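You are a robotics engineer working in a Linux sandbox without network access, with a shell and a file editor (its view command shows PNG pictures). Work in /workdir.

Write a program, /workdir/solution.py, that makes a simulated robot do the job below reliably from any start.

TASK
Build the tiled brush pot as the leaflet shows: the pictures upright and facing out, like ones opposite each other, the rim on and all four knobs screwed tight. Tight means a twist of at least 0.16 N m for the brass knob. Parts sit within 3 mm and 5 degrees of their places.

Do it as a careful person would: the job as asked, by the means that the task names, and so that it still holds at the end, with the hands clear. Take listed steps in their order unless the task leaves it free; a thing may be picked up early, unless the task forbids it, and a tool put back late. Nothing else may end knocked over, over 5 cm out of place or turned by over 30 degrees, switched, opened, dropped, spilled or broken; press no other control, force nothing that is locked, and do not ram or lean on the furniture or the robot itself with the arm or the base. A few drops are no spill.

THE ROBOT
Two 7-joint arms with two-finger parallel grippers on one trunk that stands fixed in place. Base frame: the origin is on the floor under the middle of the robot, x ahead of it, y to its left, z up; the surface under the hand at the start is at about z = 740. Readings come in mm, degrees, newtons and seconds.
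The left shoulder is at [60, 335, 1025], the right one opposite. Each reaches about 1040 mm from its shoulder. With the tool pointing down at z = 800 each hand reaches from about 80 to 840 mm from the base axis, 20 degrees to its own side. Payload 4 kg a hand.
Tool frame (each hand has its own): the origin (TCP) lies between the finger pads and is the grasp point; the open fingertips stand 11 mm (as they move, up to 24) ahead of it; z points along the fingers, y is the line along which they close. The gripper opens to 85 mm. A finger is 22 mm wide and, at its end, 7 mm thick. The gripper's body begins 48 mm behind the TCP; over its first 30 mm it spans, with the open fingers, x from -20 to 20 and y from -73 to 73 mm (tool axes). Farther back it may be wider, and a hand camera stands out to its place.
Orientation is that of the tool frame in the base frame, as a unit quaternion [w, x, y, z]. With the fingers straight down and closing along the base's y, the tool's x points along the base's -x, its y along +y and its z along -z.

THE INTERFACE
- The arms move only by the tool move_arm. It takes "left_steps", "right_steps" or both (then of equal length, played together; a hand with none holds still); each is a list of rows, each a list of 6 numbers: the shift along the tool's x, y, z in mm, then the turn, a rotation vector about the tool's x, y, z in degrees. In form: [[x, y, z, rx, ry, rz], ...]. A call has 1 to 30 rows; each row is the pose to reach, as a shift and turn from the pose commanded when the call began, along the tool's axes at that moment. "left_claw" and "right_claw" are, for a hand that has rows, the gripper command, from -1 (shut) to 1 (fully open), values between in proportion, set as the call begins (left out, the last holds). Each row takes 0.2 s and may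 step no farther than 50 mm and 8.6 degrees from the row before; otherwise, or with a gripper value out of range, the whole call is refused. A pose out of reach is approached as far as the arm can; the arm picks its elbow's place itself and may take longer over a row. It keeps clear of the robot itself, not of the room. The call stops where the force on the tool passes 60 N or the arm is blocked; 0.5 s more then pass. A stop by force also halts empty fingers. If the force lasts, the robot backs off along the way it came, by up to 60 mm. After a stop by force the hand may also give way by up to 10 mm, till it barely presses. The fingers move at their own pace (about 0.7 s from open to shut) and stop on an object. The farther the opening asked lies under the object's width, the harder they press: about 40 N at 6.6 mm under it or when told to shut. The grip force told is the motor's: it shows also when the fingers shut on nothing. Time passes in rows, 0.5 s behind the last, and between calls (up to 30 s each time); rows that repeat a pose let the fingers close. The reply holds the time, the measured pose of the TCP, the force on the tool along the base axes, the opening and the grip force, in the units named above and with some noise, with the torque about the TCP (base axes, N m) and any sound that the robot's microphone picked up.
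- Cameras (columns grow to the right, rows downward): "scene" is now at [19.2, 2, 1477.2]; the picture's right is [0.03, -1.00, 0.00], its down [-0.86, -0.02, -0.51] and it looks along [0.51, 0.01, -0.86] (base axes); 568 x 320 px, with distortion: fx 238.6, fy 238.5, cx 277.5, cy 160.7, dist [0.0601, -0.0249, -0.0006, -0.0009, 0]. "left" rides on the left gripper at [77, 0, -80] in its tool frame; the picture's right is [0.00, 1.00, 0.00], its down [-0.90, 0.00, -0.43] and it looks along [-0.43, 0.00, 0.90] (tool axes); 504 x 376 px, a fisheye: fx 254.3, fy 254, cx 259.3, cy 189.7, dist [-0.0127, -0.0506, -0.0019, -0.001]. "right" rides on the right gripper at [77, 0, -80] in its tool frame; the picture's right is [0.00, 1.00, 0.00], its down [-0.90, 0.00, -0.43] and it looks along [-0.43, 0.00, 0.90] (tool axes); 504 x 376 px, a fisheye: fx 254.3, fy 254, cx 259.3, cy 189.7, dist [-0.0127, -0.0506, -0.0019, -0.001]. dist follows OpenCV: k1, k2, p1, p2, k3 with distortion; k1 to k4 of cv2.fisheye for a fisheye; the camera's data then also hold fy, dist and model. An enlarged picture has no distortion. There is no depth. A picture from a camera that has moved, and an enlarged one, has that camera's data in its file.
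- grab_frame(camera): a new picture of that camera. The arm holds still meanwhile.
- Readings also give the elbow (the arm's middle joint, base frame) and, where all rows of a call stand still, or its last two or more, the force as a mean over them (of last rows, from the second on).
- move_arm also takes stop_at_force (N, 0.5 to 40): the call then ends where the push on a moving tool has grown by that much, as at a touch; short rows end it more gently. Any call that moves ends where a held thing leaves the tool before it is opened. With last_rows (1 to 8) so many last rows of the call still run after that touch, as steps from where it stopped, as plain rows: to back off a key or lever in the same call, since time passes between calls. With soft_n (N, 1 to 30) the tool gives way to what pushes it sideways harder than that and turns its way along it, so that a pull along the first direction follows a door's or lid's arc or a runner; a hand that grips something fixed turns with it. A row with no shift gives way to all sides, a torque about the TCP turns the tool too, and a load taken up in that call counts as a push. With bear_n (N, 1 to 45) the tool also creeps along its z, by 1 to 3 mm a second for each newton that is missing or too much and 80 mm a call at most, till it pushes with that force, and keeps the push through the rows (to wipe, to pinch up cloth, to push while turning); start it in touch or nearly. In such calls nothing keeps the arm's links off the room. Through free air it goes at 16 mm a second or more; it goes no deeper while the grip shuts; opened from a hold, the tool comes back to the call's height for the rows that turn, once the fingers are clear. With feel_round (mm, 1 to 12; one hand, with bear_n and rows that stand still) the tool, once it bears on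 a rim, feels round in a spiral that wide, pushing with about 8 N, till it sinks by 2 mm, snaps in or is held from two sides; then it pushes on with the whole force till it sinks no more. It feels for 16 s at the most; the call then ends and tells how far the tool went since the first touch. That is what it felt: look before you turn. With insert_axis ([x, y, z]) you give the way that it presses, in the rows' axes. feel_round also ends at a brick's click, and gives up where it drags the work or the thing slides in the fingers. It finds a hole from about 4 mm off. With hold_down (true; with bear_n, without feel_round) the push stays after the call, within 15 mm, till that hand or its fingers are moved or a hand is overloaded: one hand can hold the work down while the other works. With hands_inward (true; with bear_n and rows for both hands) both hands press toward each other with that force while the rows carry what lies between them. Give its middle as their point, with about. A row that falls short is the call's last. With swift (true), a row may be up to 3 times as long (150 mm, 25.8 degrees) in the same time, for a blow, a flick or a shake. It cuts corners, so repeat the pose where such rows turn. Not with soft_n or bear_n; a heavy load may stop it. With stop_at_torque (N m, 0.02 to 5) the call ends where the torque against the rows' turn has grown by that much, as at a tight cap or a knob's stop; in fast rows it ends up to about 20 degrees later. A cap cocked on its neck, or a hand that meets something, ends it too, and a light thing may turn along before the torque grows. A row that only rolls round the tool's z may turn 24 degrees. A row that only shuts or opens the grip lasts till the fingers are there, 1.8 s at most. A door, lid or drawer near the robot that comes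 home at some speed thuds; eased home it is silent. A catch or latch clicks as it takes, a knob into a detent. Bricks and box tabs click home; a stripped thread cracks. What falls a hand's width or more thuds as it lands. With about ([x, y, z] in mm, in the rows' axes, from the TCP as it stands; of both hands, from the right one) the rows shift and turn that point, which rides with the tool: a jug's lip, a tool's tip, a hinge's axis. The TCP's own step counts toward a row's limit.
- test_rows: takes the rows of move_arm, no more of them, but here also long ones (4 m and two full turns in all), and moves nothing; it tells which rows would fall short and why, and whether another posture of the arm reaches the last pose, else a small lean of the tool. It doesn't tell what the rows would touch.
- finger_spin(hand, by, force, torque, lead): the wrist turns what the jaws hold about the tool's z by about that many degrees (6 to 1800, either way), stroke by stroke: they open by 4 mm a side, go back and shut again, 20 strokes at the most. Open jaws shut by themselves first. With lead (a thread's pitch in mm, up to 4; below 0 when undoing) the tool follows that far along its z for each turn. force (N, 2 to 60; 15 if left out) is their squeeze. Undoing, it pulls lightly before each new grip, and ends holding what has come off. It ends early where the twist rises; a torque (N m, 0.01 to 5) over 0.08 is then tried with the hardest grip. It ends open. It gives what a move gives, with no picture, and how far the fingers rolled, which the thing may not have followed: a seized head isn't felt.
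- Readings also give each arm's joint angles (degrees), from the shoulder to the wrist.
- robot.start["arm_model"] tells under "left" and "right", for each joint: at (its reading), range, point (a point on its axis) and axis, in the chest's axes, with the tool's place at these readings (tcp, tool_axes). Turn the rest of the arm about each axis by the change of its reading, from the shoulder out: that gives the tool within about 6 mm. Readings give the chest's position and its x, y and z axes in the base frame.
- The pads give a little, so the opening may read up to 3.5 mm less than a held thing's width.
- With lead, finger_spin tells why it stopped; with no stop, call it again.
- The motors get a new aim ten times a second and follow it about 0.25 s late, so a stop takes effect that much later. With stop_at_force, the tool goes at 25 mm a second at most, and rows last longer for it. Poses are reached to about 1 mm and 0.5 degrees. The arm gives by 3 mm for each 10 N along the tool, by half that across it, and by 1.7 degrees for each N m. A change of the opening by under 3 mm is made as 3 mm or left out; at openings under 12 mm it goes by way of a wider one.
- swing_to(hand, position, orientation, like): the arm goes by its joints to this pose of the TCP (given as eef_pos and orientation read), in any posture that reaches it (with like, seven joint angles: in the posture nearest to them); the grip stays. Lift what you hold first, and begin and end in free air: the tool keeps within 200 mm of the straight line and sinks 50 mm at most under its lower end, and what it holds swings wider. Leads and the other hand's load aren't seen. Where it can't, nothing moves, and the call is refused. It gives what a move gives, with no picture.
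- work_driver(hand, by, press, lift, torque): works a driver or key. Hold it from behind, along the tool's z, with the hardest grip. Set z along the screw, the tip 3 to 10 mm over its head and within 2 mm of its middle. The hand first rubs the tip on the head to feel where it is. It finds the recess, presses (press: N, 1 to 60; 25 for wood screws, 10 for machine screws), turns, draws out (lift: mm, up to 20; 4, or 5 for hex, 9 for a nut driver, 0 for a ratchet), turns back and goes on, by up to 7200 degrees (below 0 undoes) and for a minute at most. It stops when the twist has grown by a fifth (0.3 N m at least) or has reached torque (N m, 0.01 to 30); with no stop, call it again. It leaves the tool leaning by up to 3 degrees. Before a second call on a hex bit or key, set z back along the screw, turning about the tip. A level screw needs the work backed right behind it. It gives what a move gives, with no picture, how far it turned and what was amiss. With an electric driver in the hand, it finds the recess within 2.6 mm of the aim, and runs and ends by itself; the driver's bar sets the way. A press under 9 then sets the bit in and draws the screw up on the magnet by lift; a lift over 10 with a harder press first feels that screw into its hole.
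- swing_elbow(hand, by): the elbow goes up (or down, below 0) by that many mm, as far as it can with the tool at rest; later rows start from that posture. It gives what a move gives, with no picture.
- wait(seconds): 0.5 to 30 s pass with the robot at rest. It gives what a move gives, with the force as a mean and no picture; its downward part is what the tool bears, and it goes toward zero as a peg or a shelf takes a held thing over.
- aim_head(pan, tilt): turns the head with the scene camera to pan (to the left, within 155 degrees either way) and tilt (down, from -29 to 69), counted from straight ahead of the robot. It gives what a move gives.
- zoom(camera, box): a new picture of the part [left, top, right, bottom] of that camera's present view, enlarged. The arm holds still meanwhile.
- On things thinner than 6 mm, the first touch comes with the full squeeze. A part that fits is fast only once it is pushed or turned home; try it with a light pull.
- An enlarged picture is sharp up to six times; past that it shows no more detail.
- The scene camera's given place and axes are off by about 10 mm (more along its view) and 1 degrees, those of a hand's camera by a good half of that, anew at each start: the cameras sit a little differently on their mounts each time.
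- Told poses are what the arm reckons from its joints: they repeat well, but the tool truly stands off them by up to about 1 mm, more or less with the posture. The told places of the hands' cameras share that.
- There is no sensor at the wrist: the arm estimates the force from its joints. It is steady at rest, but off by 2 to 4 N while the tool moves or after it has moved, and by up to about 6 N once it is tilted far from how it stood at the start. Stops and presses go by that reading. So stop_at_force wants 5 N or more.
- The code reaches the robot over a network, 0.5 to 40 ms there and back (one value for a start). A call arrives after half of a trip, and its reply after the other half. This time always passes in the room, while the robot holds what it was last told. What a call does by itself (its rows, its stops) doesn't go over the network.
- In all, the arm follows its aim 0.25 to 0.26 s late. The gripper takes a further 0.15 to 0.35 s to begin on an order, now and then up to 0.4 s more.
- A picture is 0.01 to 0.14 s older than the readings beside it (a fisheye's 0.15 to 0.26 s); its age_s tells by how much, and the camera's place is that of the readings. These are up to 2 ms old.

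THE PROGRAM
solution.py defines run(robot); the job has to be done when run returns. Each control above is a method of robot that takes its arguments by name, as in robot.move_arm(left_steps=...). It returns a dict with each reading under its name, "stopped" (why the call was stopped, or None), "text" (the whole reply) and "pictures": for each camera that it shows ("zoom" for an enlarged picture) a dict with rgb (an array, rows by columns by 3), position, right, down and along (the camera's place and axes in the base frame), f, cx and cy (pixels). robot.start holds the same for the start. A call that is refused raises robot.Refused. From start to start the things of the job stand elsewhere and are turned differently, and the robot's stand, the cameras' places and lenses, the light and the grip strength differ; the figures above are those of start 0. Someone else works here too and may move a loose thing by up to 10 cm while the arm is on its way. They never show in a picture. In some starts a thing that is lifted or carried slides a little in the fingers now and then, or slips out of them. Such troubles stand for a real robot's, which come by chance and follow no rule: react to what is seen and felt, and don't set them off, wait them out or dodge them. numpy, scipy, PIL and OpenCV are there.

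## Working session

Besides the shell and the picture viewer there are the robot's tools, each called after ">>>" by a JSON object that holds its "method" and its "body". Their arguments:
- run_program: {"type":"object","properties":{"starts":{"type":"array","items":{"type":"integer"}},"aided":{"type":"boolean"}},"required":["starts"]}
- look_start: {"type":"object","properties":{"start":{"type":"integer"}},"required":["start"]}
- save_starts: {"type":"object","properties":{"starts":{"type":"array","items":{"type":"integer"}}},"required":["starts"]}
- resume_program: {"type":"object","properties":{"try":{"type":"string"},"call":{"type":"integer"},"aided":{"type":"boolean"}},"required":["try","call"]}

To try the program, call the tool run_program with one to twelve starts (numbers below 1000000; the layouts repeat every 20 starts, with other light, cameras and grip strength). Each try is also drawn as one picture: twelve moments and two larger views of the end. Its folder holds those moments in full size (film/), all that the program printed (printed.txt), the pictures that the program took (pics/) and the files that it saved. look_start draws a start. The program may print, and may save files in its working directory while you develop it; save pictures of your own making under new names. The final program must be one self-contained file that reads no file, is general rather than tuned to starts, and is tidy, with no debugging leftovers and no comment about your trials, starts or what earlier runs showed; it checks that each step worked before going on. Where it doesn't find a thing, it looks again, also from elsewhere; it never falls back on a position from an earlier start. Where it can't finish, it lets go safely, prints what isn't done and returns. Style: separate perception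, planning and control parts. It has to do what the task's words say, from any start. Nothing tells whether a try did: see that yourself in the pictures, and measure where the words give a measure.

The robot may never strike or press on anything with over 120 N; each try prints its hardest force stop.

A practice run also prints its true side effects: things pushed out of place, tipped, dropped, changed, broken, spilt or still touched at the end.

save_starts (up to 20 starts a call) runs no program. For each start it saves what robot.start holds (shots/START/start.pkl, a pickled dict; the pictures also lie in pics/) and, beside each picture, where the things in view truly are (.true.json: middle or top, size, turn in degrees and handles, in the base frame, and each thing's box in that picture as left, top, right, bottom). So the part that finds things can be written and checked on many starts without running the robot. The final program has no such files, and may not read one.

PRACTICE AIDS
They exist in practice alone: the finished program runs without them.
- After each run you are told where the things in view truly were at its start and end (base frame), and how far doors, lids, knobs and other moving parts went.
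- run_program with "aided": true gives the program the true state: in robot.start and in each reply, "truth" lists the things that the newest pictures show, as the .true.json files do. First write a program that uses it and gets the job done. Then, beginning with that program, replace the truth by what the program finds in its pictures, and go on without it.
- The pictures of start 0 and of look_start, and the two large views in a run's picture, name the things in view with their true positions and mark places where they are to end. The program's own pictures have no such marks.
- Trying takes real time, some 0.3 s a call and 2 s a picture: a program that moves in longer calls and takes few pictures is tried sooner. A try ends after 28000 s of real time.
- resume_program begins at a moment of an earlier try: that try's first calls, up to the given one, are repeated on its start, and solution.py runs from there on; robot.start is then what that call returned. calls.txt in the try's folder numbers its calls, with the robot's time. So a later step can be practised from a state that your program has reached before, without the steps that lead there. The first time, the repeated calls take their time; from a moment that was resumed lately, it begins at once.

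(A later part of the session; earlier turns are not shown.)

```bash
cd /workdir && cat src/parts.py
```

```text
# ======================================================================================
# Parts: what the kit, its holders and the gripper look like
# ======================================================================================

PITCH = 45.0  # from the middle of the pot to a rod, along either axis
CORNERS = [(-PITCH, -PITCH), (PITCH, -PITCH), (PITCH, PITCH), (-PITCH, PITCH)]
PLATE_TOP = 16.4
SOCKET_FLOOR = 12.0
ROD_TIP = 139.0
POST_HEIGHT = 105.0
TILE_HEIGHT = 99.0
RIM_HEIGHT = 12.0
RIM_SEAT = SOCKET_FLOOR + POST_HEIGHT
KNOB_SINK = 4.0  # how far a knob drops over a rod before its thread takes
HOLDER_TOP = 12.0
HOLDER_PLACES = (-93.0, -31.0, 31.0, 93.0)


@dataclass
class Shape:
    """Points along a body's edges, to match with pictures, and boxes that fill the body."""
    points: np.ndarray
    tangents: np.ndarray
    faces: np.ndarray  # the normals on both sides of each point
    sharp: np.ndarray  # sharp edges show even where they are not on the outline
    boxes: np.ndarray  # lowest and highest corner of each box

    def skin(self):
        return skin(self.boxes)

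    @classmethod
    def build(cls, edges, boxes, spacing, fewest=1):
        rows = []
        for start, end, one, other, sharp in edges:
            start, end = np.array(start, float), np.array(end, float)
            count = max(fewest, round(np.linalg.norm(end - start) / spacing))
            for share in (np.arange(count) + 0.5) / count:
                rows.append((start + share * (end - start), unit(end - start), (one, other), sharp))
        return cls(*(np.array(column) for column in zip(*rows)), np.array(boxes, float))


@dataclass(eq=False)
class Part:
    kind: str
    pose: np.ndarray
    shape: Shape = None
    picture: str = None

    def __post_init__(self):
        self.shape = self.shape or SHAPES[self.kind]

    def at(self, new_pose):
        return Part(self.kind, new_pose, self.shape, self.picture)

    @property
    def corners(self):
        return transform(self.pose, box_corners(self.shape.boxes).reshape(-1, 3))

    @property
    def skin(self):
        return transform(self.pose, self.shape.skin)

    @property
    def middle(self):
        return (self.corners.min(0) + self.corners.max(0)) / 2


def box(half_x, half_y, bottom, top, x=0.0, y=0.0):
    return [(x - half_x, y - half_y, bottom), (x + half_x, y + half_y, top)]


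def box_corners(boxes):
    return np.array([list(itertools.product(*zip(*one))) for one in boxes])


def skin(boxes):
    """Points spread over the faces of boxes, more closely on small ones."""
    points = []
    for low, high in boxes:
        spacing = np.clip(np.min(high - low) / 2, 6, 24)
        lines = [np.linspace(a, b, int(np.ceil((b - a) / spacing)) + 1) for a, b in zip(low, high)]
        grid = np.array(list(itertools.product(*lines)))
        points.append(grid[np.any((grid == low) | (grid == high), axis=1)])
    return np.concatenate(points)


def rectangle(half_x, half_y, x=0.0, y=0.0):
    return np.array([(-half_x, -half_y), (half_x, -half_y), (half_x, half_y), (-half_x, half_y)]) + (x, y)


def polygon(radius, sides, x=0.0, y=0.0):
    angles = (np.arange(sides) + 0.5) * 2 * np.pi / sides
    return radius * np.c_[np.cos(angles), np.sin(angles)] + (x, y)


def prism_edges(outline, bottom, top):
    """Edges of an upright prism; the outline runs anticlockwise, or clockwise round a hole."""
    following = np.roll(outline, -1, 0)
    sides = unit(following - outline)
    outward = np.c_[sides[:, 1], -sides[:, 0], np.zeros(len(sides))]
    edges = []
    for i, (a, b) in enumerate(zip(outline, following)):
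        edges.append(((*a, top), (*b, top), outward[i], UP, True))
        edges.append(((*a, bottom), (*b, bottom), outward[i], -UP, True))
        bend = np.cross(outward[i - 1], outward[i])[2]
        if bend > 0:
            edges.append(((*a, bottom), (*a, top), outward[i - 1], outward[i], bend > 0.7))
    return edges


def hole_edges(outline, top):
    return [edge for edge in prism_edges(outline[::-1], top - 1, top) if edge[0][2] == top]


def lathe_edges(profile, sides, x=0.0, y=0.0):
    """Edges of a round body, from the radii and heights of its side; only its top ring is sharp."""
    rings = [np.c_[polygon(radius, sides, x, y), np.full(sides, z)] for radius, z in profile]
    normals = [unit(np.cross(np.roll(low, -1, 0) - low, high - low)) for low, high in zip(rings, rings[1:])]
    normals.append(np.tile(UP, (sides, 1)))
    edges = []
    for level, (low, high) in enumerate(zip(rings, rings[1:])):
        for i in range(sides):
            edges.append((low[i], high[i], normals[level][i - 1], normals[level][i], False))
            edges.append((high[i - 1], high[i], normals[level][i - 1], normals[level + 1][i - 1],
                          high is rings[-1] and profile[-1][0] > 1))
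    return edges


def base_shape():
    edges = prism_edges(rectangle(64.4, 64.4), 0, PLATE_TOP)
    boxes = [box(64.4, 64.4, 0, PLATE_TOP)]
    for x, y in CORNERS:
        edges += hole_edges(rectangle(12.65, 12.65, x, y), PLATE_TOP)
        edges += lathe_edges([(2.85, ROD_TIP - depth) for depth in range(11, 0, -2)] + [(2, ROD_TIP)], 20, x, y)
        boxes.append(box(2.1, 2.1, PLATE_TOP, ROD_TIP, x, y))
    return Shape.build(edges, boxes, 4.0)


def post_shape():
    """The grooves are in the +x and +y faces and widen at the top."""
    side, floor = 11.9, 7.0

    def outline(lip):
        return np.array([(-side, -side), (side, -side), (side, -lip), (floor, -lip), (floor, lip), (side, lip),
                         (side, side), (lip, side), (lip, floor), (-lip, floor), (-lip, side), (-side, side)])

    edges = [edge for edge in prism_edges(outline(4.4), 0, POST_HEIGHT) if edge[0][2] == 0]
    edges += [edge for edge in prism_edges(outline(5.4), 0, POST_HEIGHT) if edge[0][2] > 0]
    edges += hole_edges(polygon(3.7, 12), POST_HEIGHT)
    boxes = [[(x0, y0, 0), (x1, y1, POST_HEIGHT)] for x0, y0, x1, y1 in
             [(-side, -side, floor, floor), (-side, -side, side, -5), (-side, -side, -5, side), (5, 5, side, side)]]
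    return Shape.build(edges, boxes, 4.0, fewest=3)


def notch_shape():
    """The outline of the +x groove in the top of a post."""
    outline = [(11, -5.4), (7, -5.4), (7, 5.4), (11, 5.4)]
    edges = [((*a, POST_HEIGHT), (*b, POST_HEIGHT), UP, UP, True) for a, b in zip(outline, outline[1:])]
    return Shape.build(edges, np.zeros((0, 2, 3)), 0.7)


def post_ends_shape():
    """The lips of the grooves at both ends of a post, which tell its top from its foot."""
    edges = []
    for side, (z, inward, lip) in itertools.product((-1, 1), ((0, 1, 4.4), (POST_HEIGHT, -1, 5.5))):
        wall = (0, -side, 0)
        edges.append(((11.9, side * lip, z), (11.9, side * (lip + 4.4) / 2, z + 2 * inward), (1, 0, 0), wall, True))
        edges.append(((7.6, side * lip, z), (11.9, side * lip, z), -inward * UP, wall, True))
    edges += [(*(np.take(vector, (1, 0, 2)) for vector in edge[:4]), True) for edge in edges]
    return Shape.build(edges, post_shape().boxes, 0.4)


def tile_shape():
    """The picture is on the -y face."""
    edges = prism_edges(rectangle(37.25, 3.45), 0.2, TILE_HEIGHT - 0.5)
    return Shape.build(edges, [box(37.25, 3.45, 0, TILE_HEIGHT - 0.5)], 5.0, fewest=12)


def rim_shape():
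    edges = prism_edges(rectangle(60, 60), 0, RIM_HEIGHT) + prism_edges(rectangle(35, 35)[::-1], 0, RIM_HEIGHT)
    for x, y in CORNERS:
        edges += hole_edges(polygon(3.8, 12, x, y), RIM_HEIGHT)
    boxes = [box(60, 12.5, 0, RIM_HEIGHT, y=side) for side in (-47.5, 47.5)]
    boxes += [box(12.5, 60, 0, RIM_HEIGHT, x=side) for side in (-47.5, 47.5)]
    return Shape.build(edges, boxes, 4.0)


def knob_shape():
    """A narrow foot, a twelve-sided collar and a dome."""
    dome = [(10.3, 13.3), (8.5, 16.4), (6.35, 17.9), (3.2, 19.0), (0.3, 19.4)]
    edges = prism_edges(polygon(11.0, 12), 4.15, 13.3) + lathe_edges(dome, 24)
    underside = prism_edges(polygon(7.0, 24), 0, 4.15) + prism_edges(polygon(3.3, 16)[::-1], 0, 1)
    edges += [edge for edge in underside if edge[0][2] == 0]
    boxes = [box(10, 4.3, 4.2, 13.3), box(4.3, 10, 4.2, 13.3), box(7.4, 7.4, 4.2, 14), box(5, 5, 0, 17), box(3, 3, 0, 18.5)]
    return Shape.build(edges, boxes, 1.2)


def plain_shape(half_x, half_y, height, spacing):
    return Shape.build(prism_edges(rectangle(half_x, half_y), 0, height), [box(half_x, half_y, 0, height)], spacing, 2)


def holder_shape(half_width, fixture):
    edges = prism_edges(rectangle(half_width, 125), 0, HOLDER_TOP)
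    boxes = [box(half_width, 125, 0, HOLDER_TOP)] + [box(*fixture, y=y) for y in HOLDER_PLACES]
    return Shape.build(edges, boxes, 5.0)


def leaflet_shape():
    """A tent card that rises at 60 degrees from a foot line along y."""
    levels = np.arange(0, 280, 20)
    return block_shape([box(160 - z / 1.75, 212, z, z + 20, x=157) for z in levels])


def block_shape(boxes):
    """A body that only hides things or stands in the way."""
    return Shape(np.zeros((0, 3)), np.zeros((0, 3)), np.zeros((0, 2, 3)), np.zeros(0, bool), np.array(boxes, float))


SHAPES = {
    'base': base_shape(), 'post': post_shape(), 'tile': tile_shape(), 'rim': rim_shape(), 'knob': knob_shape(),
    'stand': holder_shape(35, (3, 3, HOLDER_TOP, 34)), 'rack': holder_shape(47.5, (30, 10, HOLDER_TOP, 38)),
    'leaflet': leaflet_shape(), 'notch': notch_shape(), 'post ends': post_ends_shape(),
}


def seats(kind, place):
    """The poses, in the frame of the pot's base, in which a part fills one of the four places."""
    quarter = upright(0, 0, 0, 90 * place)
    if kind == 'post':
        return [quarter @ upright(-PITCH, -PITCH, SOCKET_FLOOR)]
    if kind == 'tile':
        return [quarter @ upright(0, -PITCH, PLATE_TOP)]
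    if kind == 'rim':
        return [upright(0, 0, RIM_SEAT, yaw) for yaw in range(0, 360, 90)]
    return [quarter @ upright(-PITCH, -PITCH, ROD_TIP - KNOB_SINK, yaw) for yaw in range(0, 360, 30)]


def seat_of(part, base):
    """The place in the pot that a part fills and its seat there, or None."""
    for place in range(4):
        for seat in seats(part.kind, place):
            distance, angle = difference(base.pose @ seat, part.pose)
            if distance < 3.0 and (tilt_of(part.pose) < 10 if part.kind == 'knob' else angle < 5):
                return place, seat
    return None


def fingertip_reach(opening):
    """How far the fingertips stand ahead of the TCP; each finger swings on a link."""
    return float(np.sqrt(57.5 ** 2 - (opening / 2 - 5.7) ** 2) - 33.2)


def fingers_shape(opening):
    tip, half = fingertip_reach(opening), opening / 2
    pads = [box(11, 3.75, tip - 38, tip, y=side * (half + 3.75)) for side in (-1, 1)]
    backs = [box(13, 5, tip - 38, tip - 12, y=side * (half + 12)) for side in (-1, 1)]
    return block_shape(pads + backs)


@functools.lru_cache(maxsize=None)
def gripper_shape(opening):
    """Fingers, knuckles, body, cameras and wrist, in the tool frame."""
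    knuckles = [box(19, 16, -48, fingertip_reach(opening) - 38, y=side * (opening / 2 + 17)) for side in (-1, 1)]
    body = [box(19, 72, -92, -48), box(39, 42, -150, -92), box(13, 17, -123, -84, x=-40),
            box(30, 18, -130, -76, x=70), box(22, 40, -168, -140, x=58), box(46, 46, -350, -150)]
    return block_shape([*fingers_shape(opening).boxes, *knuckles, *body])


class Solids:
    """The boxes of several parts."""

    def __init__(self, parts):
        self.parts = parts
        rows = [(part.pose[:3, :3], transform(part.pose, one.mean(0)), (one[1] - one[0]) / 2)
                for part in parts for one in part.shape.boxes]
        self.axes = np.reshape([row[0] for row in rows], (-1, 3, 3))
        self.middles, self.halves = (np.reshape([row[k] for row in rows], (-1, 3)) for k in (1, 2))
        self.extents = np.einsum('nij,nj->ni', np.abs(self.axes), self.halves)

    def skin(self):
        return np.concatenate([part.skin for part in self.parts])

    def spikes(self):
        """Points along the rods and pegs, which are thin enough to pass between the points of a skin."""
        thin = np.all(self.halves[:, :2] < 3.1, axis=1) & (self.halves[:, 2] > 10)
        spans = self.axes[thin, :, 2] * self.halves[thin, 2:]
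        return np.reshape(self.middles[thin] + np.linspace(-0.95, 0.95, 20)[:, None, None] * spans, (-1, 3))

    def near(self, points, distance):
        low, high = points.min(0) - distance, points.max(0) + distance
        return np.all((self.middles - self.extents < high) & (self.middles + self.extents > low), axis=1)

    def clearance(self, points, enough=35.0):
        """From the points to the nearest box; below zero inside one."""
        near = self.near(points, enough) if len(points) else np.zeros(0, bool)
        if not near.any():
            return enough
        points = points[points[:, 2] < (self.middles + self.extents)[near, 2].max() + enough]
        outside = np.abs((points - self.middles[near, None]) @ self.axes[near]) - self.halves[near, None]
        distances = np.linalg.norm(np.maximum(outside, 0), axis=2) + np.minimum(outside.max(2), 0)
        return min(enough, float(distances.min()))

    def hide(self, points, eye, margin):
        """Whether a box, grown by the margin, lies between each point and the eye."""
        near = self.near(np.r_[points, [eye]], 1.0)
        start = (points - self.middles[near, None]) @ self.axes[near]
        ray = (eye - points) @ self.axes[near]
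        ray[np.abs(ray) < 1e-9] = 1e-9
        halves = self.halves[near, None] + margin
        one, other = (-halves - start) / ray, (halves - start) / ray
        enter, leave = np.minimum(one, other).max(2), np.maximum(one, other).min(2)
        return ((enter < leave) & (leave > 0) & (leave < 1)).any(0)


@functools.lru_cache(maxsize=None)
def gripper_body(opening):
    return Solids([Part('gripper', np.eye(4), gripper_shape(opening))])
```

```bash
cd /workdir && cat src/edges.py src/geometry.py src/head.py
```

```text
# ======================================================================================
# Perception, 1: matching a part's edges with pictures
# ======================================================================================

# How far a part may be from where it is expected: along x, y, z, then about x, y, z
ON_TABLE = (6.0, 6.0, 0.7, 0.1, 0.1, 4.0)
UNMOVED = (2.0, 2.0, 0.7, 0.1, 0.1, 1.0)
IN_HOLDER = (4.0, 4.0, 1.0, 1.0, 1.0, 4.0)
IN_FINGERS = (1.2, 1.0, 3.0, 0.5, 0.7, 0.7)
SLIPPED = (3.0, 1.0, 7.0, 2.0, 3.0, 1.5)
ON_ROD = (1.5, 1.5, 2.0, 2.0, 2.0, 4.0)
ANY_WAY = (6.0, 6.0, 5.0, 1.0, 1.0, 3.0)

# Brightness and two colour differences; wood and table often differ only in colour
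CONTRASTS = np.array([[0.3, 0.5, 0.2], [0.8, 0.0, -0.8], [0.4, -0.8, 0.4]])


@dataclass(eq=False)
class View:
    """An undistorted picture from a hand's camera."""
    image: np.ndarray
    camera: np.ndarray
    focal: float
    centre: np.ndarray
    hand: list  # the gripper and its load

    @property
    def eye(self):
        return self.camera[:3, 3]

    def project(self, points):
        """Pixel positions, and whether they are in the picture."""
        local = transform(inverse(self.camera), points)
        pixels = self.focal * local[..., :2] / np.maximum(local[..., 2:], 1.0) + self.centre
        size = np.array(self.image.shape[1::-1])
        return pixels, (local[..., 2] > 1) & np.all((pixels > 1) & (pixels < size - 2), axis=-1)

    def sample(self, points, layer=None):
        """Values of the picture, or of a layer of the same size, at a two-dimensional array of points."""
        pixels = self.project(points)[0].astype(np.float32)
        return cv2.remap(self.image if layer is None else layer, pixels[..., 0], pixels[..., 1],
                         cv2.INTER_LINEAR, borderMode=cv2.BORDER_REPLICATE)

    def shows(self, points, others=()):
        return self.project(points)[1] & ~Solids([*self.hand, *others]).hide(points, self.eye, 0.5)


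class Lens:
    """A hand's fisheye camera: where it sits on the tool and what it can see."""

    def __init__(self, picture, tool):
        self.mount = inverse(tool) @ self.told_pose(picture)
        self.error = np.eye(4)
        self.focal, self.centre = picture['f'], np.array([picture['cx'], picture['cy']])
        self.distortion = np.array(picture['dist'])
        self.size = np.array(picture['rgb'].shape[1::-1])

    @staticmethod
    def told_pose(picture):
        axes = np.column_stack([picture[name] for name in ('right', 'down', 'along')])
        return pose(picture['position'], Rotation.from_matrix(axes).as_matrix())

    def pixels(self, tool, points):
        local = transform(inverse(tool @ self.mount @ self.error), points)
        radius = np.linalg.norm(local[:, :2], axis=1, keepdims=True)
        angle = np.minimum(np.arctan2(radius, local[:, 2:]), 1.2)
        angle = angle * (1 + angle ** (2 * np.arange(1, 5)) @ self.distortion[:4, None])
        return self.centre + self.focal * angle * unit(local[:, :2])

    def sees(self, tool, points, others):
        pixels = self.pixels(tool, points)
        inside = np.all((pixels > 5) & (pixels < self.size - 5) & (np.abs(pixels - self.centre) < 190), axis=1)
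        return inside & ~Solids(others).hide(points, (tool @ self.mount @ self.error)[:3, 3], 0.5)

    def box_around(self, tool, points, margin):
        """The piece of the picture that holds the points, with a margin in millimetres."""
        around = (points[:, None] + margin * np.r_[np.eye(3), -np.eye(3)]).reshape(-1, 3)
        pixels = np.clip(self.pixels(tool, around), np.maximum(self.centre - 190, 0), np.minimum(self.centre + 190, self.size))
        half = min(max(42, np.ptp(pixels, axis=0).max() / 2), self.size.min() / 2)
        middle = np.clip((pixels.min(0) + pixels.max(0)) / 2, half, self.size - half)
        return [int(value) for value in np.r_[middle - half, middle + half]]

    def view(self, picture, hand):
        return View(picture['rgb'].astype(np.float32), self.told_pose(picture) @ self.error, picture['f'],
                    np.array([picture['cx'], picture['cy']]), hand)


@dataclass
class Edges:
    """Visible edge points, and the contrast met at a row of offsets across each of them."""
    points: np.ndarray
    normals: np.ndarray
    grain: np.ndarray  # millimetres per pixel
    offsets: np.ndarray
    contrast: np.ndarray

    @property
    def tolerance(self):
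        return np.hypot(0.25, 0.8 * self.grain)

    def slopes(self, frame):
        """How far each point moves across its edge for each small shift and turn of the frame."""
        points, normals = transform(inverse(frame), self.points), self.normals @ frame[:3, :3]
        return np.c_[normals, np.radians(np.cross(points, normals))]

    def nearest(self, expected, spread):
        """Offset and contrast of the best edge near the expected offset."""
        c = self.contrast
        peaks = (c[:, 1:-1] >= c[:, :-2]) & (c[:, 1:-1] > c[:, 2:])
        nearness = np.exp(-0.5 * ((self.offsets[1:-1] - expected[:, None]) / spread[:, None]) ** 2)
        best = np.argmax(peaks * c[:, 1:-1] * nearness, axis=1) + 1
        rows = np.arange(len(c))
        before, at, after = (c[rows, best + k] for k in (-1, 0, 1))
        between = np.clip(0.5 * (before - after) / np.minimum(before - 2 * at + after, -1e-6), -0.5, 0.5)
        return self.offsets[best] + between * (self.offsets[1] - self.offsets[0]), at * peaks[rows, best - 1]

    def support(self, expected):
        """How much more contrast lies at the expected offsets than a little beside them."""
        agreement = []
        for aside in (0.0, -2.5, 2.5):
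            aim = expected + aside * self.tolerance
            offsets, contrast = self.nearest(aim, self.tolerance)
            agreement.append(np.mean(contrast * np.exp(-0.5 * ((offsets - aim) / (0.8 * self.tolerance)) ** 2)))
        return float(agreement[0] - np.mean(agreement[1:]))


@dataclass
class Match:
    motion: np.ndarray  # takes the parts from where they were expected to where they are
    support: float  # how clearly the pictures show their edges there, from about 0 to 1

    @property
    def found(self):
        return self.support > 0.25


def visible_edges(parts, view, others):
    points = np.concatenate([transform(part.pose, part.shape.points) for part in parts])
    tangents = np.concatenate([part.shape.tangents @ part.pose[:3, :3].T for part in parts])
    faces = np.concatenate([part.shape.faces @ part.pose[:3, :3].T for part in parts])
    sharp = np.concatenate([part.shape.sharp for part in parts])
    sight = unit(view.eye - points)
    facing = np.einsum('nkj,nj->nk', faces, sight) > 0
    normals = np.cross(tangents, sight)
    keep = np.where(sharp, facing.any(1), facing[:, 0] != facing[:, 1]) & (np.linalg.norm(normals, axis=1) > 0.15)
    keep[keep] = view.shows(points[keep], others) & ~Solids(parts).hide(points[keep], view.eye, -0.4)
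    return points[keep], unit(normals[keep]), np.cross(sight, unit(normals))[keep]


def read_edges(parts, views, others, reach):
    offsets = np.linspace(-reach, reach, 81)
    step = offsets[1] - offsets[0]
    rows = []
    for view in views:
        points, normals, tangents = visible_edges(parts, view, others)
        if len(points) == 0:
            continue
        grain = transform(inverse(view.camera), points)[:, 2] / view.focal
        across = points[:, None] + offsets[:, None] * normals[:, None]
        colours = np.mean([view.sample(across + (k * grain[:, None] * tangents)[:, None]) for k in (-2, 0, 2)], axis=0)
        blur = max(0.8, np.median(grain) / step, 0.1 / step)
        change = ndimage.gaussian_filter1d(colours @ CONTRASTS.T, blur, axis=1, order=1, mode='nearest')
        level = ndimage.gaussian_filter1d(colours.mean(2), 6 * blur, axis=1, mode='nearest')
        strength = np.linalg.norm(change, axis=2) * blur / (level + 25)
        strength = np.maximum(strength - 0.7 * ndimage.gaussian_filter1d(strength, 4 * blur, axis=1, mode='nearest'), 0)
        rows.append((points, normals, grain, strength / (strength + 0.02)))
    if not rows:
        return None
    points, normals, grain, contrast = (np.concatenate(column) for column in zip(*rows))
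    return Edges(points, normals, grain, offsets, contrast)


def search_motion(edges, frame, slack, so_far, scales):
    """The motion, within the slack, that lays the edges on the most contrast; searched ever more finely."""
    random = np.random.default_rng(0)
    chosen = random.permutation(len(edges.points))[:400]
    slopes, contrast = edges.slopes(frame)[chosen], edges.contrast[chosen]
    step = edges.offsets[1] - edges.offsets[0]
    best = np.zeros((1, 6))
    for scale in scales:
        spread = np.linalg.inv(6 * slopes.T @ slopes / len(slopes) / scale ** 2 + np.diag(slack ** -2))
        tries = best[random.integers(len(best), size=2000)] + random.multivariate_normal(np.zeros(6), spread, 2000)
        tries = np.r_[best, tries]
        smooth = ndimage.gaussian_filter1d(contrast, max(0.7, min(1.5, 0.25 * scale) / step), axis=1, mode='constant')
        smooth = np.pad(smooth, ((0, 0), (1, 1)))
        columns = np.clip(np.rint((tries @ slopes.T - edges.offsets[0]) / step).astype(int) + 1, 0, smooth.shape[1] - 1)
        likelihood = np.exp(-0.01 * np.sum(((so_far + tries) / slack) ** 2, axis=1))
        best = tries[np.argsort(-smooth[np.arange(len(slopes)), columns].mean(1) * likelihood)[:30]]
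    return best[0]


def refine_motion(edges, frame, slack, so_far):
    """A robust least-squares step onto the nearest edges, and how well it lands on them."""
    slopes, tolerance = edges.slopes(frame), edges.tolerance
    motion = np.zeros(6)
    for spread in (1.5, 1.0, 1.0):
        offsets, contrast = edges.nearest(slopes @ motion, 1.5 * spread * tolerance)
        misfit = (offsets - slopes @ motion) / tolerance
        weights = contrast / (1 + (misfit / spread) ** 2) ** 2 / tolerance ** 2 * min(1.0, 100 / len(offsets))
        motion = np.linalg.solve(slopes.T @ (weights[:, None] * slopes) + np.diag(slack ** -2),
                                 slopes.T @ (weights * offsets) - so_far / slack ** 2)
    return motion, edges.support(slopes @ motion)


def support(parts, views, others):
    """How clearly the views show the parts' edges just where they are."""
    edges = read_edges(parts, views, others, 3.5)
    return edges.support(np.zeros(len(edges.points))) if edges else 0.0


def match(parts, views, slack, others=(), frame=None):
    """Move the parts as one body, about the frame, till their edges lie on those in the views."""
    slack = np.array(slack, float)
    frame = pose(parts[0].middle, parts[0].pose[:3, :3]) if frame is None else frame
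    step, clearness = np.zeros(6), 0.0
    for reach, scales in ((2.5 * slack[:3].max() + 2, (30, 3, 1.5, 0.8)), (3.5, (1.2, 0.8, 0.5, 0.25)), (3.5, None)):
        moved = frame @ pose(step[:3], turn(step[3:]))
        edges = read_edges([part.at(moved @ inverse(frame) @ part.pose) for part in parts], views, others, reach)
        if edges is None or len(edges.points) < 15:
            return Match(np.eye(4), 0.0)
        pivot = pose(moved[:3, 3], frame[:3, :3])
        if scales:
            step = step + search_motion(edges, pivot, slack, step, scales)
        else:
            change, clearness = refine_motion(edges, pivot, slack, step)
            step = step + change
    return Match(frame @ pose(step[:3], turn(step[3:])) @ inverse(frame), clearness)


def clearest(matches):
    """The first of the matches, unless a later one is clearly better."""
    best = None
    for seen in matches:
        if best is None or seen.support > best.support + 0.06:
            best = seen
    return best


def match_near_first(parts, views, slacks, others=(), frame=None):
    return clearest(match(parts, views, slack, others, frame) for slack in slacks)


def match_held(guesses, slack, view, tool):
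    """The motion from the first guess to where the view shows a held part, which may be near any of the guesses."""
    def near(guess, leeway):
        seen = match([guess], [view], leeway, frame=tool)
        return replace(seen, motion=seen.motion @ guess.pose @ inverse(guesses[0].pose))

    others = [near(guess, slack) for guess in guesses]
    return clearest([near(guesses[0], IN_FINGERS), max(others, key=lambda seen: seen.support)])


def camera_error(views, poses):
    """How a camera really sits against its told place, from the poses that it saw of the pot's base."""
    centre = pose(UP * ROD_TIP / 2)

    def misfit(guess):
        error, base = pose(guess[:3], turn(guess[3:6])), upright(*guess[6:]) @ centre
        rows = [guess[:3] / 6, guess[3:6] / 1.0, [(guess[8] - TABLE_Z) / 0.3]]
        for view, seen in zip(views, poses):
            off = inverse(base) @ view.camera @ error @ inverse(view.camera) @ seen @ centre
            rows += [off[:3, 3] / 0.5, turn_vector(off) / 0.15]
        return np.concatenate(rows)

    start = np.r_[np.zeros(6), poses[0][:2, 3], TABLE_Z, yaw_of(poses[0])]
    result = least_squares(misfit, start, loss='soft_l1')
    return pose(result.x[:3], turn(result.x[3:6])), upright(*result.x[6:]), float(np.sqrt(np.mean(result.fun ** 2)))


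def calibration(views, base, others):
    """A camera's error and the true pose of the base, from views all round it; None if they do not agree.

    What the first views tell of the error helps to find the base in the others.
    """
    error, misfit, poses = np.eye(4), np.inf, {}
    for view in views + views:
        corrected = replace(view, camera=view.camera @ error)
        seen = match([base], [corrected], ANY_WAY, others)
        poses.pop(view, None)
        if seen.found:
            poses[view] = view.camera @ inverse(corrected.camera) @ seen.motion @ base.pose
            error, base_pose, misfit = camera_error(list(poses), list(poses.values()))
            base = base.at(base_pose)
    return (error, base.pose) if len(poses) >= len(views) - 1 and misfit < 1.5 else None
import contextlib
import functools
import heapq
import itertools
from dataclasses import dataclass, replace

import cv2
import numpy as np
from scipy import ndimage
from scipy.optimize import least_squares
from scipy.spatial.transform import Rotation

# ======================================================================================
# Geometry: poses are 4 x 4 matrices in the base frame, in millimetres and degrees
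# ======================================================================================

TABLE_Z = 740.0
UP = np.array([0.0, 0.0, 1.0])
POINT_DOWN = np.diag([-1.0, 1.0, -1.0])


def pose(position=(0.0, 0.0, 0.0), rotation=None):
    result = np.eye(4)
    result[:3, 3] = position
    if rotation is not None:
        result[:3, :3] = rotation
    return result


def turn(vector):
    return cv2.Rodrigues(np.radians(np.asarray(vector, float)))[0]


def turn_vector(rotation):
    return Rotation.from_matrix(rotation[:3, :3]).as_rotvec(degrees=True)


def upright(x, y, z, yaw=0.0):
    return pose((x, y, z), turn([0, 0, yaw]))


def tool_pose(position, yaw, lean=0.0):
    """A tool that points down; a positive lean swings its tip towards its camera's side."""
    return pose(position, turn([0, 0, yaw]) @ POINT_DOWN @ turn([0, lean, 0]))


def inverse(T):
    return np.linalg.inv(T)


def transform(T, points):
    return np.asarray(points, float) @ T[:3, :3].T + T[:3, 3]


def shifted(T, offset):
    return pose(T[:3, 3] + offset, T[:3, :3])


def raised(T, height):
    return shifted(T, UP * height)


def backed(T, distance):
    return T @ pose((0, 0, -distance))


def at_height(T, z):
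    return raised(T, z - T[2, 3])


def wrap(angle, period=360.0):
    return (angle + period / 2) % period - period / 2


def bearing(vector):
    return float(np.degrees(np.arctan2(vector[1], vector[0])))


def yaw_of(rotation):
    """The part of a rotation that is about the vertical."""
    return bearing((rotation[0, 0] + rotation[1, 1], rotation[1, 0] - rotation[0, 1]))


def tool_yaw(T):
    return yaw_of(T[:3, :3] @ POINT_DOWN)


def tilt_of(T):
    return float(np.degrees(np.arccos(np.clip(T[2, 2], -1, 1))))


def tool_tilt(T):
    return 180 - tilt_of(T)


def difference(a, b):
    """The distance and the angle between two poses."""
    off = inverse(a) @ b
    return float(np.linalg.norm(off[:3, 3])), float(np.linalg.norm(turn_vector(off)))


def flat_distance(a, b):
    return float(np.linalg.norm(a[:2, 3] - b[:2, 3]))


def unit(vectors):
    return vectors / (np.linalg.norm(vectors, axis=-1, keepdims=True) + 1e-12)
"""Builds the tiled brush pot: four posts, two fish tiles, two flower tiles, the rim and four knobs.

Perception matches edge models of the parts with enlarged pictures from the hands' cameras, which are first
calibrated on the pot's base. Planning picks the arm, the grip and the route for each part, and a way to stand
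up a part that has fallen. Control moves the arms by sight and touch. The job checks every step, and looks over
the table anew whenever one did not go as planned.
"""
```

```bash
cd /workdir && cat dev.py && cat t54.py && cat src/debug.py && cat src/exp12.py src/exp13.py && tail -60 runs/041_start77/log.txt
```

```text
import pickle,sys,time,json,os
for m in ('geometry','parts','edges','survey','strays','planning','regrip'):
    if os.path.exists(f'/workdir/src/{m}.py'): exec(compile(open(f'/workdir/src/{m}.py').read(),m,'exec'))
from dump import sheet
np.set_printoptions(precision=2,suppress=True,linewidth=160)
def mkview(s,err=np.eye(4)):
    p=s['pic']; R=np.c_[p['right'],p['down'],p['along']]; U,_,V=np.linalg.svd(R)
    return View(cv2.imdecode(p['png'],1).astype(np.float32),pose(p['position'],U@V)@err,p['f'],np.array([p['cx'],p['cy']]),[Part('gripper',s['tool'],gripper_shape(s['width']))])
KIND={'pot base':'base','grooved post':'post','tall fish tile':'tile','tall flower tile':'tile','square rim':'rim','brass knob':'knob','peg stand':'stand','tile rack':'rack'}
def truth_parts(tr): return [Part(KIND[t['name']],upright(*t['centre'][:2],t['foot_top_z'][0],t['yaw'])) for t in tr if t['name'] in KIND]
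def overlay(view,parts,others=(),sc=1):
    im=np.ascontiguousarray(cv2.resize(np.clip(view.image,0,255).astype(np.uint8),None,fx=sc,fy=sc,interpolation=cv2.INTER_CUBIC))
    e=read_edges(parts,[view],others,3.0)
    if e is None: return im
    tol=np.hypot(.25,.8*e.grain); o,c=e.nearest(np.zeros(len(tol)),1.5*tol); ok=(abs(o)<1.5*tol)&(c>.2)
    for u,k in zip((view.project(e.points)[0]+.5)*sc-.5,ok): cv2.circle(im,(int(u[0]*16),int(u[1]*16)),18,(0,255,0) if k else (255,0,255),-1,cv2.LINE_AA,4)
    return im
def moved(parts,m): return [p.at(m.motion@p.pose) for p in parts]
def load(s): return pickle.load(open(f'/workdir/runs/009_start{s}/shots.pkl','rb'))
def dbg(run):
    import glob
    return pickle.load(open(glob.glob(f'/workdir/runs/{run}/dbg.pkl')[0],'rb'))
def dview(D,i):
    s=D['views'][i]
    return View(cv2.imdecode(s['png'],1).astype(np.float32),s['camera'],s['focal'],s['centre'],[Part('gripper',s['tool'],gripper_shape(round(s['width'])))]+[Part(*l) for l in s['load']])
def dfit(D,k):
    f=D['fits'][k]; return [Part(*p) for p in f['parts']],[dview(D,i) for i in f['views']],f['slack'],[Part(*p) for p in f['others']],f['frame']
from dev import *
D=dbg(sys.argv[1]); ids=list(map(int,sys.argv[2:]))
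sheet([dview(D,i).image.astype(np.uint8) for i in ids],3 if len(ids)<10 else 4,0.75,'/tmp/m.png',ids)


# ---- development only ----
import pickle, time, traceback, sys
np.set_printoptions(precision=1, suppress=True, linewidth=200)
LOG = open('log.txt', 'w'); STATE = dict(t=0, truth=[], views=[], fits=[], link=None, n=0)
KIND = {'pot base': 'base', 'grooved post': 'post', 'tall fish tile': 'tile', 'tall flower tile': 'tile', 'square rim': 'rim', 'brass knob': 'knob', 'peg stand': 'stand', 'tile rack': 'rack'}
import warnings
def log(*a): print(f"[{STATE['n']}|{STATE['t']:.0f}]", *a, file=LOG, flush=True)
_print = print
def print(*a, **k):
    if 'file' not in k and sys.exc_info()[0] and not issubclass(sys.exc_info()[0], Mishap): log(traceback.format_exc())
    if 'file' not in k: log('PRINT', *a); a = (f"[{STATE['n']}|{STATE['t']:.0f}]",) + a
    _print(*a, **k)
def near(r, p):
    ts = [t for t in r.get('truth') or [] if KIND.get(t['name']) in ('post', 'tile', 'rim', 'knob') and np.linalg.norm(t['centre'][:2] - p[:2]) < (55 if 'rim' in t['name'] else 14) and abs(t['centre'][2] - p[2]) < 70]
    t = min(ts, key=lambda t: np.linalg.norm(t['centre'] - p)) if ts else None
    base = [b['yaw'] for b in r.get('truth') or [] if b['name'] == 'pot base']
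    return f"| {KIND[t['name']]} {t['centre'] - p} z{t['foot_top_z'][0]:.0f} y{t['yaw']:.0f} t{t['tilt']} base{base}" if t else ''
_call = Link.call
def call(self, name, **k):
    r = _call(self, name, **k); STATE['n'] += 1
    STATE['t'] = self.readings['t']
    if r.get('truth'): STATE['truth'] = r['truth']
    extra = [l[:170] for l in r['text'].split('\n') if not l.startswith(('t:', 'left_', 'right_', 'chest', 'head ', 'left joints', 'right joints', 'truth')) and 'times; it has' not in l and 'changed by as much' not in l]
    hand = k.get('hand') or ('left' if 'left_steps' in k else 'right' if 'right_steps' in k else None)
    if hand and 'left_eef_pos' in r:
        g = lambda n: np.array(r[f'{hand}_{n}'])
        log('     ', name[:6], hand[0], len(k.get(hand + '_steps', [])), {a: b for a, b in k.items() if 'steps' not in a and a not in ('hand', 'like', 'position', 'orientation')}, g('eef_pos'), 'F', g('force'), 'w', g('grip_width'), 'g', g('grip_force').round(), 'j', g('joint angles').astype(int), 'Mz', g('moment')[2], 'STOP' if r['stopped'] else '', near(r, g('eef_pos')))
    if extra: log('   !', name, extra)
    return r
Link.call = call
_snap = Arm.snap
def snap(self, box, occ):
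    v = _snap(self, box, occ); v.id = len(STATE['views'])
    STATE['views'].append(dict(png=cv2.imencode('.jpg', v.image.astype(np.uint8), [cv2.IMWRITE_JPEG_QUALITY, 97, cv2.IMWRITE_JPEG_SAMPLING_FACTOR, cv2.IMWRITE_JPEG_SAMPLING_FACTOR_444])[1], camera=v.camera, focal=v.focal, centre=v.centre, tool=self.pose, hand=self.hand, width=self.opening,
        load=[(p.kind, p.pose) for p in occ[1:]], truth=STATE['truth'], n=STATE['n'], t=STATE['t'], ref=v if v.id < 20 else None))
    return v
Arm.snap = snap
_match = match
def vid(v): return v.id if hasattr(v, 'id') else next((i for i, s in enumerate(STATE['views']) if s['ref'] and s['ref'].image is v.image), -1)
def match(parts, views, slack, others=(), frame=None, **k):
    m = _match(parts, views, slack, others, frame, **k)
    p = parts[0]; q = p.at(m.motion @ p.pose); note = ''
    ts = [t for t in STATE['truth'] if KIND.get(t['name']) == p.kind]
    if ts and len(views) == 1:
        t = min(ts, key=lambda t: np.linalg.norm(t['centre'] - q.middle)); note = f"vs truth {q.middle - t['centre']} yaw {wrap(yaw_of(q.pose) - t['yaw']):.1f}"
    who = sys._getframe(1).f_code.co_name; who = {'match_near_first': sys._getframe(2).f_code.co_name, '<genexpr>': sys._getframe(3).f_code.co_name + '/' + sys._getframe(4).f_code.co_name, 'fitted': sys._getframe(2).f_code.co_name}.get(who, who)
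    log(f"  fit#{len(STATE['fits'])} {who} {p.kind}x{len(parts)} v{vid(views[0])}x{len(views)} s{m.support:.2f} d{q.middle - p.middle} r{turn_vector(m.motion)}", note)
    STATE['fits'].append(dict(who=who, parts=[(a.kind, a.pose.copy()) for a in parts], views=[vid(v) for v in views], slack=slack, others=[(a.kind, a.pose.copy()) for a in others if a.kind in SHAPES], frame=frame, motion=m.motion, support=m.support))
    return m
def traced(cls, name, show=lambda *a: ''):
    f = getattr(cls, name); static = isinstance(cls.__dict__[name], staticmethod)
    def g(*a, **k):
        log('>', name, show(*a)); r = f(*a, **k); log('<', name, r if isinstance(r, (bool, np.bool_)) else ''); return r
    setattr(cls, name, staticmethod(g) if static else g)
for n in ('take_stock', 'calibrate', 'inspect'): traced(Bench, n)
traced(Bench, 'search', lambda s, k, v: (k, s.missing(k)))
show = lambda p: f"{p.kind} {p.picture} {p.middle} tilt {tilt_of(p.pose):.0f}"
traced(Bench, 'examine', lambda s, p: show(p))
traced(Builder, 'set_right', lambda s, p: show(p))
traced(Builder, 'put_down')
_rec = recognise
def recognise(g, v, o):
    p = _rec(g, v, o); ts = [t for t in STATE['truth'] if KIND.get(t['name']) == g.kind]
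    t = min(ts, key=lambda t: np.linalg.norm(t['centre'] - (p or g).middle)) if ts else None
    log('REC', show(p) if p else None, [x.id for x in v], '| truth', t and (t['name'], t['centre'], t['tilt'], t['yaw'])); return p
traced(Builder, 'do_step', lambda s, *a: a)
traced(Builder, 'pick', lambda s, t: (t.hand, t.part.kind, t.part.pose[:3, 3], t.place, 'tilt', round(tilt_of(t.grasp @ pose(rotation=POINT_DOWN)))))
traced(Builder, 'mount')
traced(Builder, 'screw', lambda s, p: (p, s.knobs[p]))
_lower = Builder.lower
def lower(arm, seat, nudges):
    r = _lower(arm, seat, nudges); log('GAP', arm.load.kind, r, round(arm.carried()[0].pose[2, 3] - seat[2, 3], 1), len(nudges)); return r
Builder.lower = staticmethod(lower)
_home = Arm.home_in
def home_in(self, goal, point):
    _home(self, goal, point); log('   homed', transform(self.pose, point) - transform(goal, point), 'ang', turn_vector(self.pose @ inverse(goal)))
Arm.home_in = home_in
_run = run
def run(robot):
    STATE['truth'] = robot.start.get('truth') or []
    try: _run(robot)
    except Exception: log(traceback.format_exc()); _print(traceback.format_exc()[-900:])
    for v in STATE['views']:
        r = v.pop('ref')
        if r: v['camera'] = r.camera
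    pickle.dump(dict(views=STATE['views'], fits=STATE['fits']), open('dbg.pkl', 'wb'))
    _print('end t', STATE['t'], 'calls', STATE['n'], 'pictures', len(STATE['views']), 'cpu', round(time.process_time()), 'MB', __import__('resource').getrusage(0).ru_maxrss // 1000)
_linit = Link.__init__
def linit(self, robot):
    _linit(self, robot)
    self.readings = dict(self.readings); self.readings['pictures'] = {h: self.readings['pictures'].get(h) or robot.grab_frame(camera=h)['pictures'][h] for h in SIDES}
Link.__init__ = linit
_steps = Builder.steps_left
Builder.steps_left = lambda self: [s for s in _steps(self) if s[0] in ('post', 'tile')]
MOST_SETBACKS = 2
_check = Arm.check_load
def check_load(self):
    r = _check(self)
    p = self.carried()[0]
    ts = [t for t in STATE['truth'] if KIND.get(t['name']) == p.kind]
    t = min(ts, key=lambda t: np.linalg.norm(t['centre'] - p.middle)) if ts else None
    log('LOAD', p.kind, r, 'v', len(STATE['views']) - 1, 'mid', p.middle, 'tilt', round(tilt_of(p.pose), 1), 'yaw', round(yaw_of(p.pose), 1), '| truth', t and (t['centre'] - p.middle, t['tilt'], t['yaw']))
    return r
Arm.check_load = check_load
_lower2 = Builder.lower
KN = dict(n=0)
def lower2(arm, seat, nudges):
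    if arm.load.kind == 'tile':
        KN['n'] += 1
        if KN['n'] in (2, 5):
            log('KNOCK'); seat = seat @ pose((10 if KN['n'] == 2 else -10, 0, -22))
            _lower2(arm, seat, nudges); return False
    return _lower2(arm, seat, nudges)
Builder.lower = staticmethod(lower2)
[298|476] > examine tile None [597.1 -99.9 802.9] tilt 2
[299|480]       move_a r 16 {} [ 440.2 -117.   941.9] F [-1.4  1.6  1.9] w 17.1 g 0.0 j [ 13  24 -22  97  10  59   5] Mz 0.01  
[301|482]       move_a r 10 {} [605.6 -30.  940.2] F [-2.3 -0.7  2.9] w 17.1 g 0.0 j [ 25  48  -9  51   6  80 -32] Mz 0.05  
[303|485]       move_a r 10 {} [ 561.8 -156.2  942.2] F [-1.6  2.1  1.8] w 17.1 g 0.0 j [ 19  34   1  77   0  67 -63] Mz 0.14  
[304|485]   fit#280 recognise tilex1 v85x3 s0.12 d[-0.9 -0.2  6.8] r[-3.8 -1.6 -0.8] 
[304|485]   fit#281 recognise_tile tilex1 v85x3 s0.16 d[ 0.4 -0.8  0.1] r[0.2 0.2 0.6] 
[304|485]   fit#282 recognise tilex1 v85x1 s0.25 d[-0.2  0.4  1.5] r[ 0.3 -2.2 -0.3] vs truth [-17.7 -59.5   4.4] yaw 86.5
[304|485]   fit#283 recognise tilex1 v86x1 s0.22 d[-0.1  0.5  0.7] r[-1.   1.2  0.2] vs truth [-17.6 -59.4   3.6] yaw 87.1
[304|485]   fit#284 recognise tilex1 v87x1 s0.14 d[ 0.   0.3 -0.3] r[-0.1 -0.4  0.7] vs truth [-17.4 -59.6   2.6] yaw 87.6
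[304|485] REC None [85, 86, 87] | truth ('tall fish tile', [614.0, -41.0, 807.0], 0, 119.0)
[304|485] < examine False
[304|485]   fit#285 <genexpr> tilex1 v64x8 s0.60 d[ 2.4 -4.  -9.5] r[-4.8  0.8  0.5] 
[304|485]   fit#286 <genexpr> tilex1 v64x8 s0.41 d[ 0.9  2.3 -3.5] r[-0.6  1.4  1.8] 
[304|485]   fit#287 <genexpr> tilex1 v64x8 s0.53 d[ 0.2  6.3 -6.2] r[-0.7 -5.2  0.4] 
[304|485]   fit#288 <genexpr> tilex1 v64x8 s0.39 d[ 1.2  0.  -0.9] r[ 0.2  1.5 -0.5] 
[304|485]   fit#289 <genexpr> tilex1 v64x8 s0.52 d[ 1.8  1.  -5.6] r[-2.2 -1.9  1. ] 
[304|485]   fit#290 <genexpr> tilex1 v64x8 s0.26 d[ 3.   4.9 -5.6] r[2.7 2.  3.4] 
[304|485]   fit#291 <genexpr> tilex1 v64x8 s0.34 d[0.4 5.8 0.9] r[ 0.8 -2.8 -0.1] 
[304|485]   fit#292 <genexpr> tilex1 v64x8 s0.30 d[-3.9  2.9  1.3] r[-2.7 -3.  -0.5] 
[304|485]   fit#293 <genexpr> tilex1 v64x8 s0.34 d[0.1 2.3 0. ] r[-0.6  3.2 -1. ] 
[304|485]   fit#294 <genexpr> tilex1 v64x8 s0.24 d[ 3.2 -0.8 -1.2] r[-0.9  1.4  0.1] 
[304|485]   fit#295 <genexpr> tilex1 v64x8 s0.37 d[-0.6  2.4 -4.9] r[-1.3 -3.4  1.3] 
[304|485]   fit#296 <genexpr> tilex1 v64x8 s0.25 d[-3.6  4.  -2.1] r[-2.1 -1.3  4.1] 
[304|485]   fit#297 <genexpr> tilex1 v64x8 s0.18 d[ 0.3  0.8 -4.1] r[ 1.2 -1.3 -2.4] 
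[304|485]   fit#298 <genexpr> tilex1 v64x8 s0.53 d[-2.2  7.6  0.6] r[-0.2 -0.6  2.2] 
[304|485] > examine tile None [578.  238.2 748.1] tilt 89
[305|498]       move_a r 14 {} [531.8  91.6 941.3] F [-0.2 -0.9  0.8] w 17.1 g 0.0 j [ 36  51 -15  47  11  83 -17] Mz 0.05  
[307|499]       move_a r 6 {} [429.4 248.2 942. ] F [-2.   0.6  2.3] w 17.1 g 0.0 j [ 55  47 -12  55  18  65 -39] Mz 0.04  
[308|500]       move_a r 3 {} [429.6 248.6 925.7] F [-1.1  1.1  2.2] w 17.1 g 0.0 j [ 55  48 -12  56  19  63 -39] Mz 0.02  
[310|502]       move_a r 5 {} [ 428.2  248.4 1084.8] F [-2.   2.1  2.5] w 17.1 g 0.0 j [ 58  48 -11  28  17  91 -32] Mz -0.07  
[311|507]       move_a r 20 {} [ 422.5 -540.6 1083.9] F [-0.6  0.3  1. ] w 17.1 g 0.0 j [-36  14  -8  82   1  82 138] Mz 0.1  
[312|510]       move_a l 8 {} [ 643.1  384.9 1085.5] F [-0.9  0.1 -0.6] w 46.0 g 0.0 j [  3  41  25  40 -16 100  88] Mz -0.05  
[313|512]       move_a l 9 {} [641.5 383.3 939.3] F [-0.4 -0.6  1.8] w 46.0 g 0.0 j [  6  43  24  64 -17  76  91] Mz 0.07  
[314|512]   fit#299 recognise tilex1 v88x3 s0.44 d[1.1 0.2 1.4] r[-3.   0.3  0.2] 
[314|512]   fit#300 recognise_tile tilex1 v88x3 s0.36 d[-0.   0.3 -0.2] r[-0.3  0.3 -0. ] 
[314|512]   fit#301 recognise tilex1 v88x1 s0.49 d[ 0.1  0.3 -0.2] r[-0.3  0.3  0.1] vs truth [-34.9 280.  -57.9] yaw -24.8
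[314|512]   fit#302 recognise tilex1 v89x1 s0.58 d[-0.   0.3 -0. ] r[-0.1 -0.  -0.1] vs truth [-35.  280.  -57.7] yaw -25.2
[314|512]   fit#303 recognise tilex1 v90x1 s0.46 d[-0.2 -0.5 -0.2] r[ 0.4 -0.  -0.1] vs truth [-35.1 279.2 -57.9] yaw -25.6
[314|512] REC tile fish [579.  238.7 749.3] tilt 89 [88, 89, 90] | truth ('tall fish tile', [614.0, -41.0, 807.0], 0, 119.0)
[314|512] < examine True
[314|512] < search 
[314|512] > search ('rim', 0)
[314|512] < search 
[314|512] > search ('knob', 0)
[314|512] < search 
[314|512] < take_stock 
[314|512] > do_step ('tile', 'fish', [3])
[314|512] > set_right tile fish [579.  238.7 749.3] tilt 89
[315|514]       move_a l 5 {} [ 641.2  382.  1084.9] F [-1.2 -0.3 -0.1] w 46.0 g 0.0 j [  3  41  26  40 -17 101  87] Mz -0.15  
[316|517]       move_a l 8 {} [ 420.2  540.6 1084.5] F [-1.1 -0.9 -0.8] w 46.0 g 0.0 j [-12  14  23  83  -6  83 146] Mz -0.13  
[317|517]    ! test_rows ['every row is in reach']
[318|519]       move_a l 1 {'left_claw': 0.9882352941176471} [ 420.5  540.8 1084.5] F [-1.  -0.6 -1. ] w 85.1 g 0.0 j [-12  14  23  83  -6  83 146] Mz -0.17  
[319|523]       move_a l 17 {} [ 549.6  237.1 1083.5] F [-1.8  0.2 -0.7] w 85.1 g 0.0 j [ 28  28  33  65 -15  91  -2] Mz -0.1  
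[320|526]       move_a l 14 {} [549.7 237.  811. ] F [-0.9 -0.9  0.3] w 85.1 g 0.0 j [ 27  43  27  93 -25  50   7] Mz 0.11  | rim [ 39.3   4.  -65. ] z740 y-177 t0 base[-61.0]
[321|526]   fit#304 set_right tilex1 v91x1 s0.00 d[0. 0. 0.] r[0. 0. 0.] vs truth [-35.  279.7 -57.7] yaw -25.1
[321|526] PRINT Looking again: the tile is not where it was.
[322|528]       move_a l 8 {} [ 550.1  237.4 1085.4] F [-1.7  0.2  0.8] w 85.1 g 0.0 j [ 29  28  35  64 -16  92  -1] Mz 0.01  
[323|532]       move_a l 17 {} [ 419.2  539.9 1084.2] F [-0.5 -1.1 -0.3] w 85.1 g 0.0 j [-12  14  24  83  -6  83 146] Mz -0.16  
[323|532] PRINT Not done: 1 fish tile(s) not in place.
[323|532] PRINT Not done: 2 flower tile(s) not in place.
```

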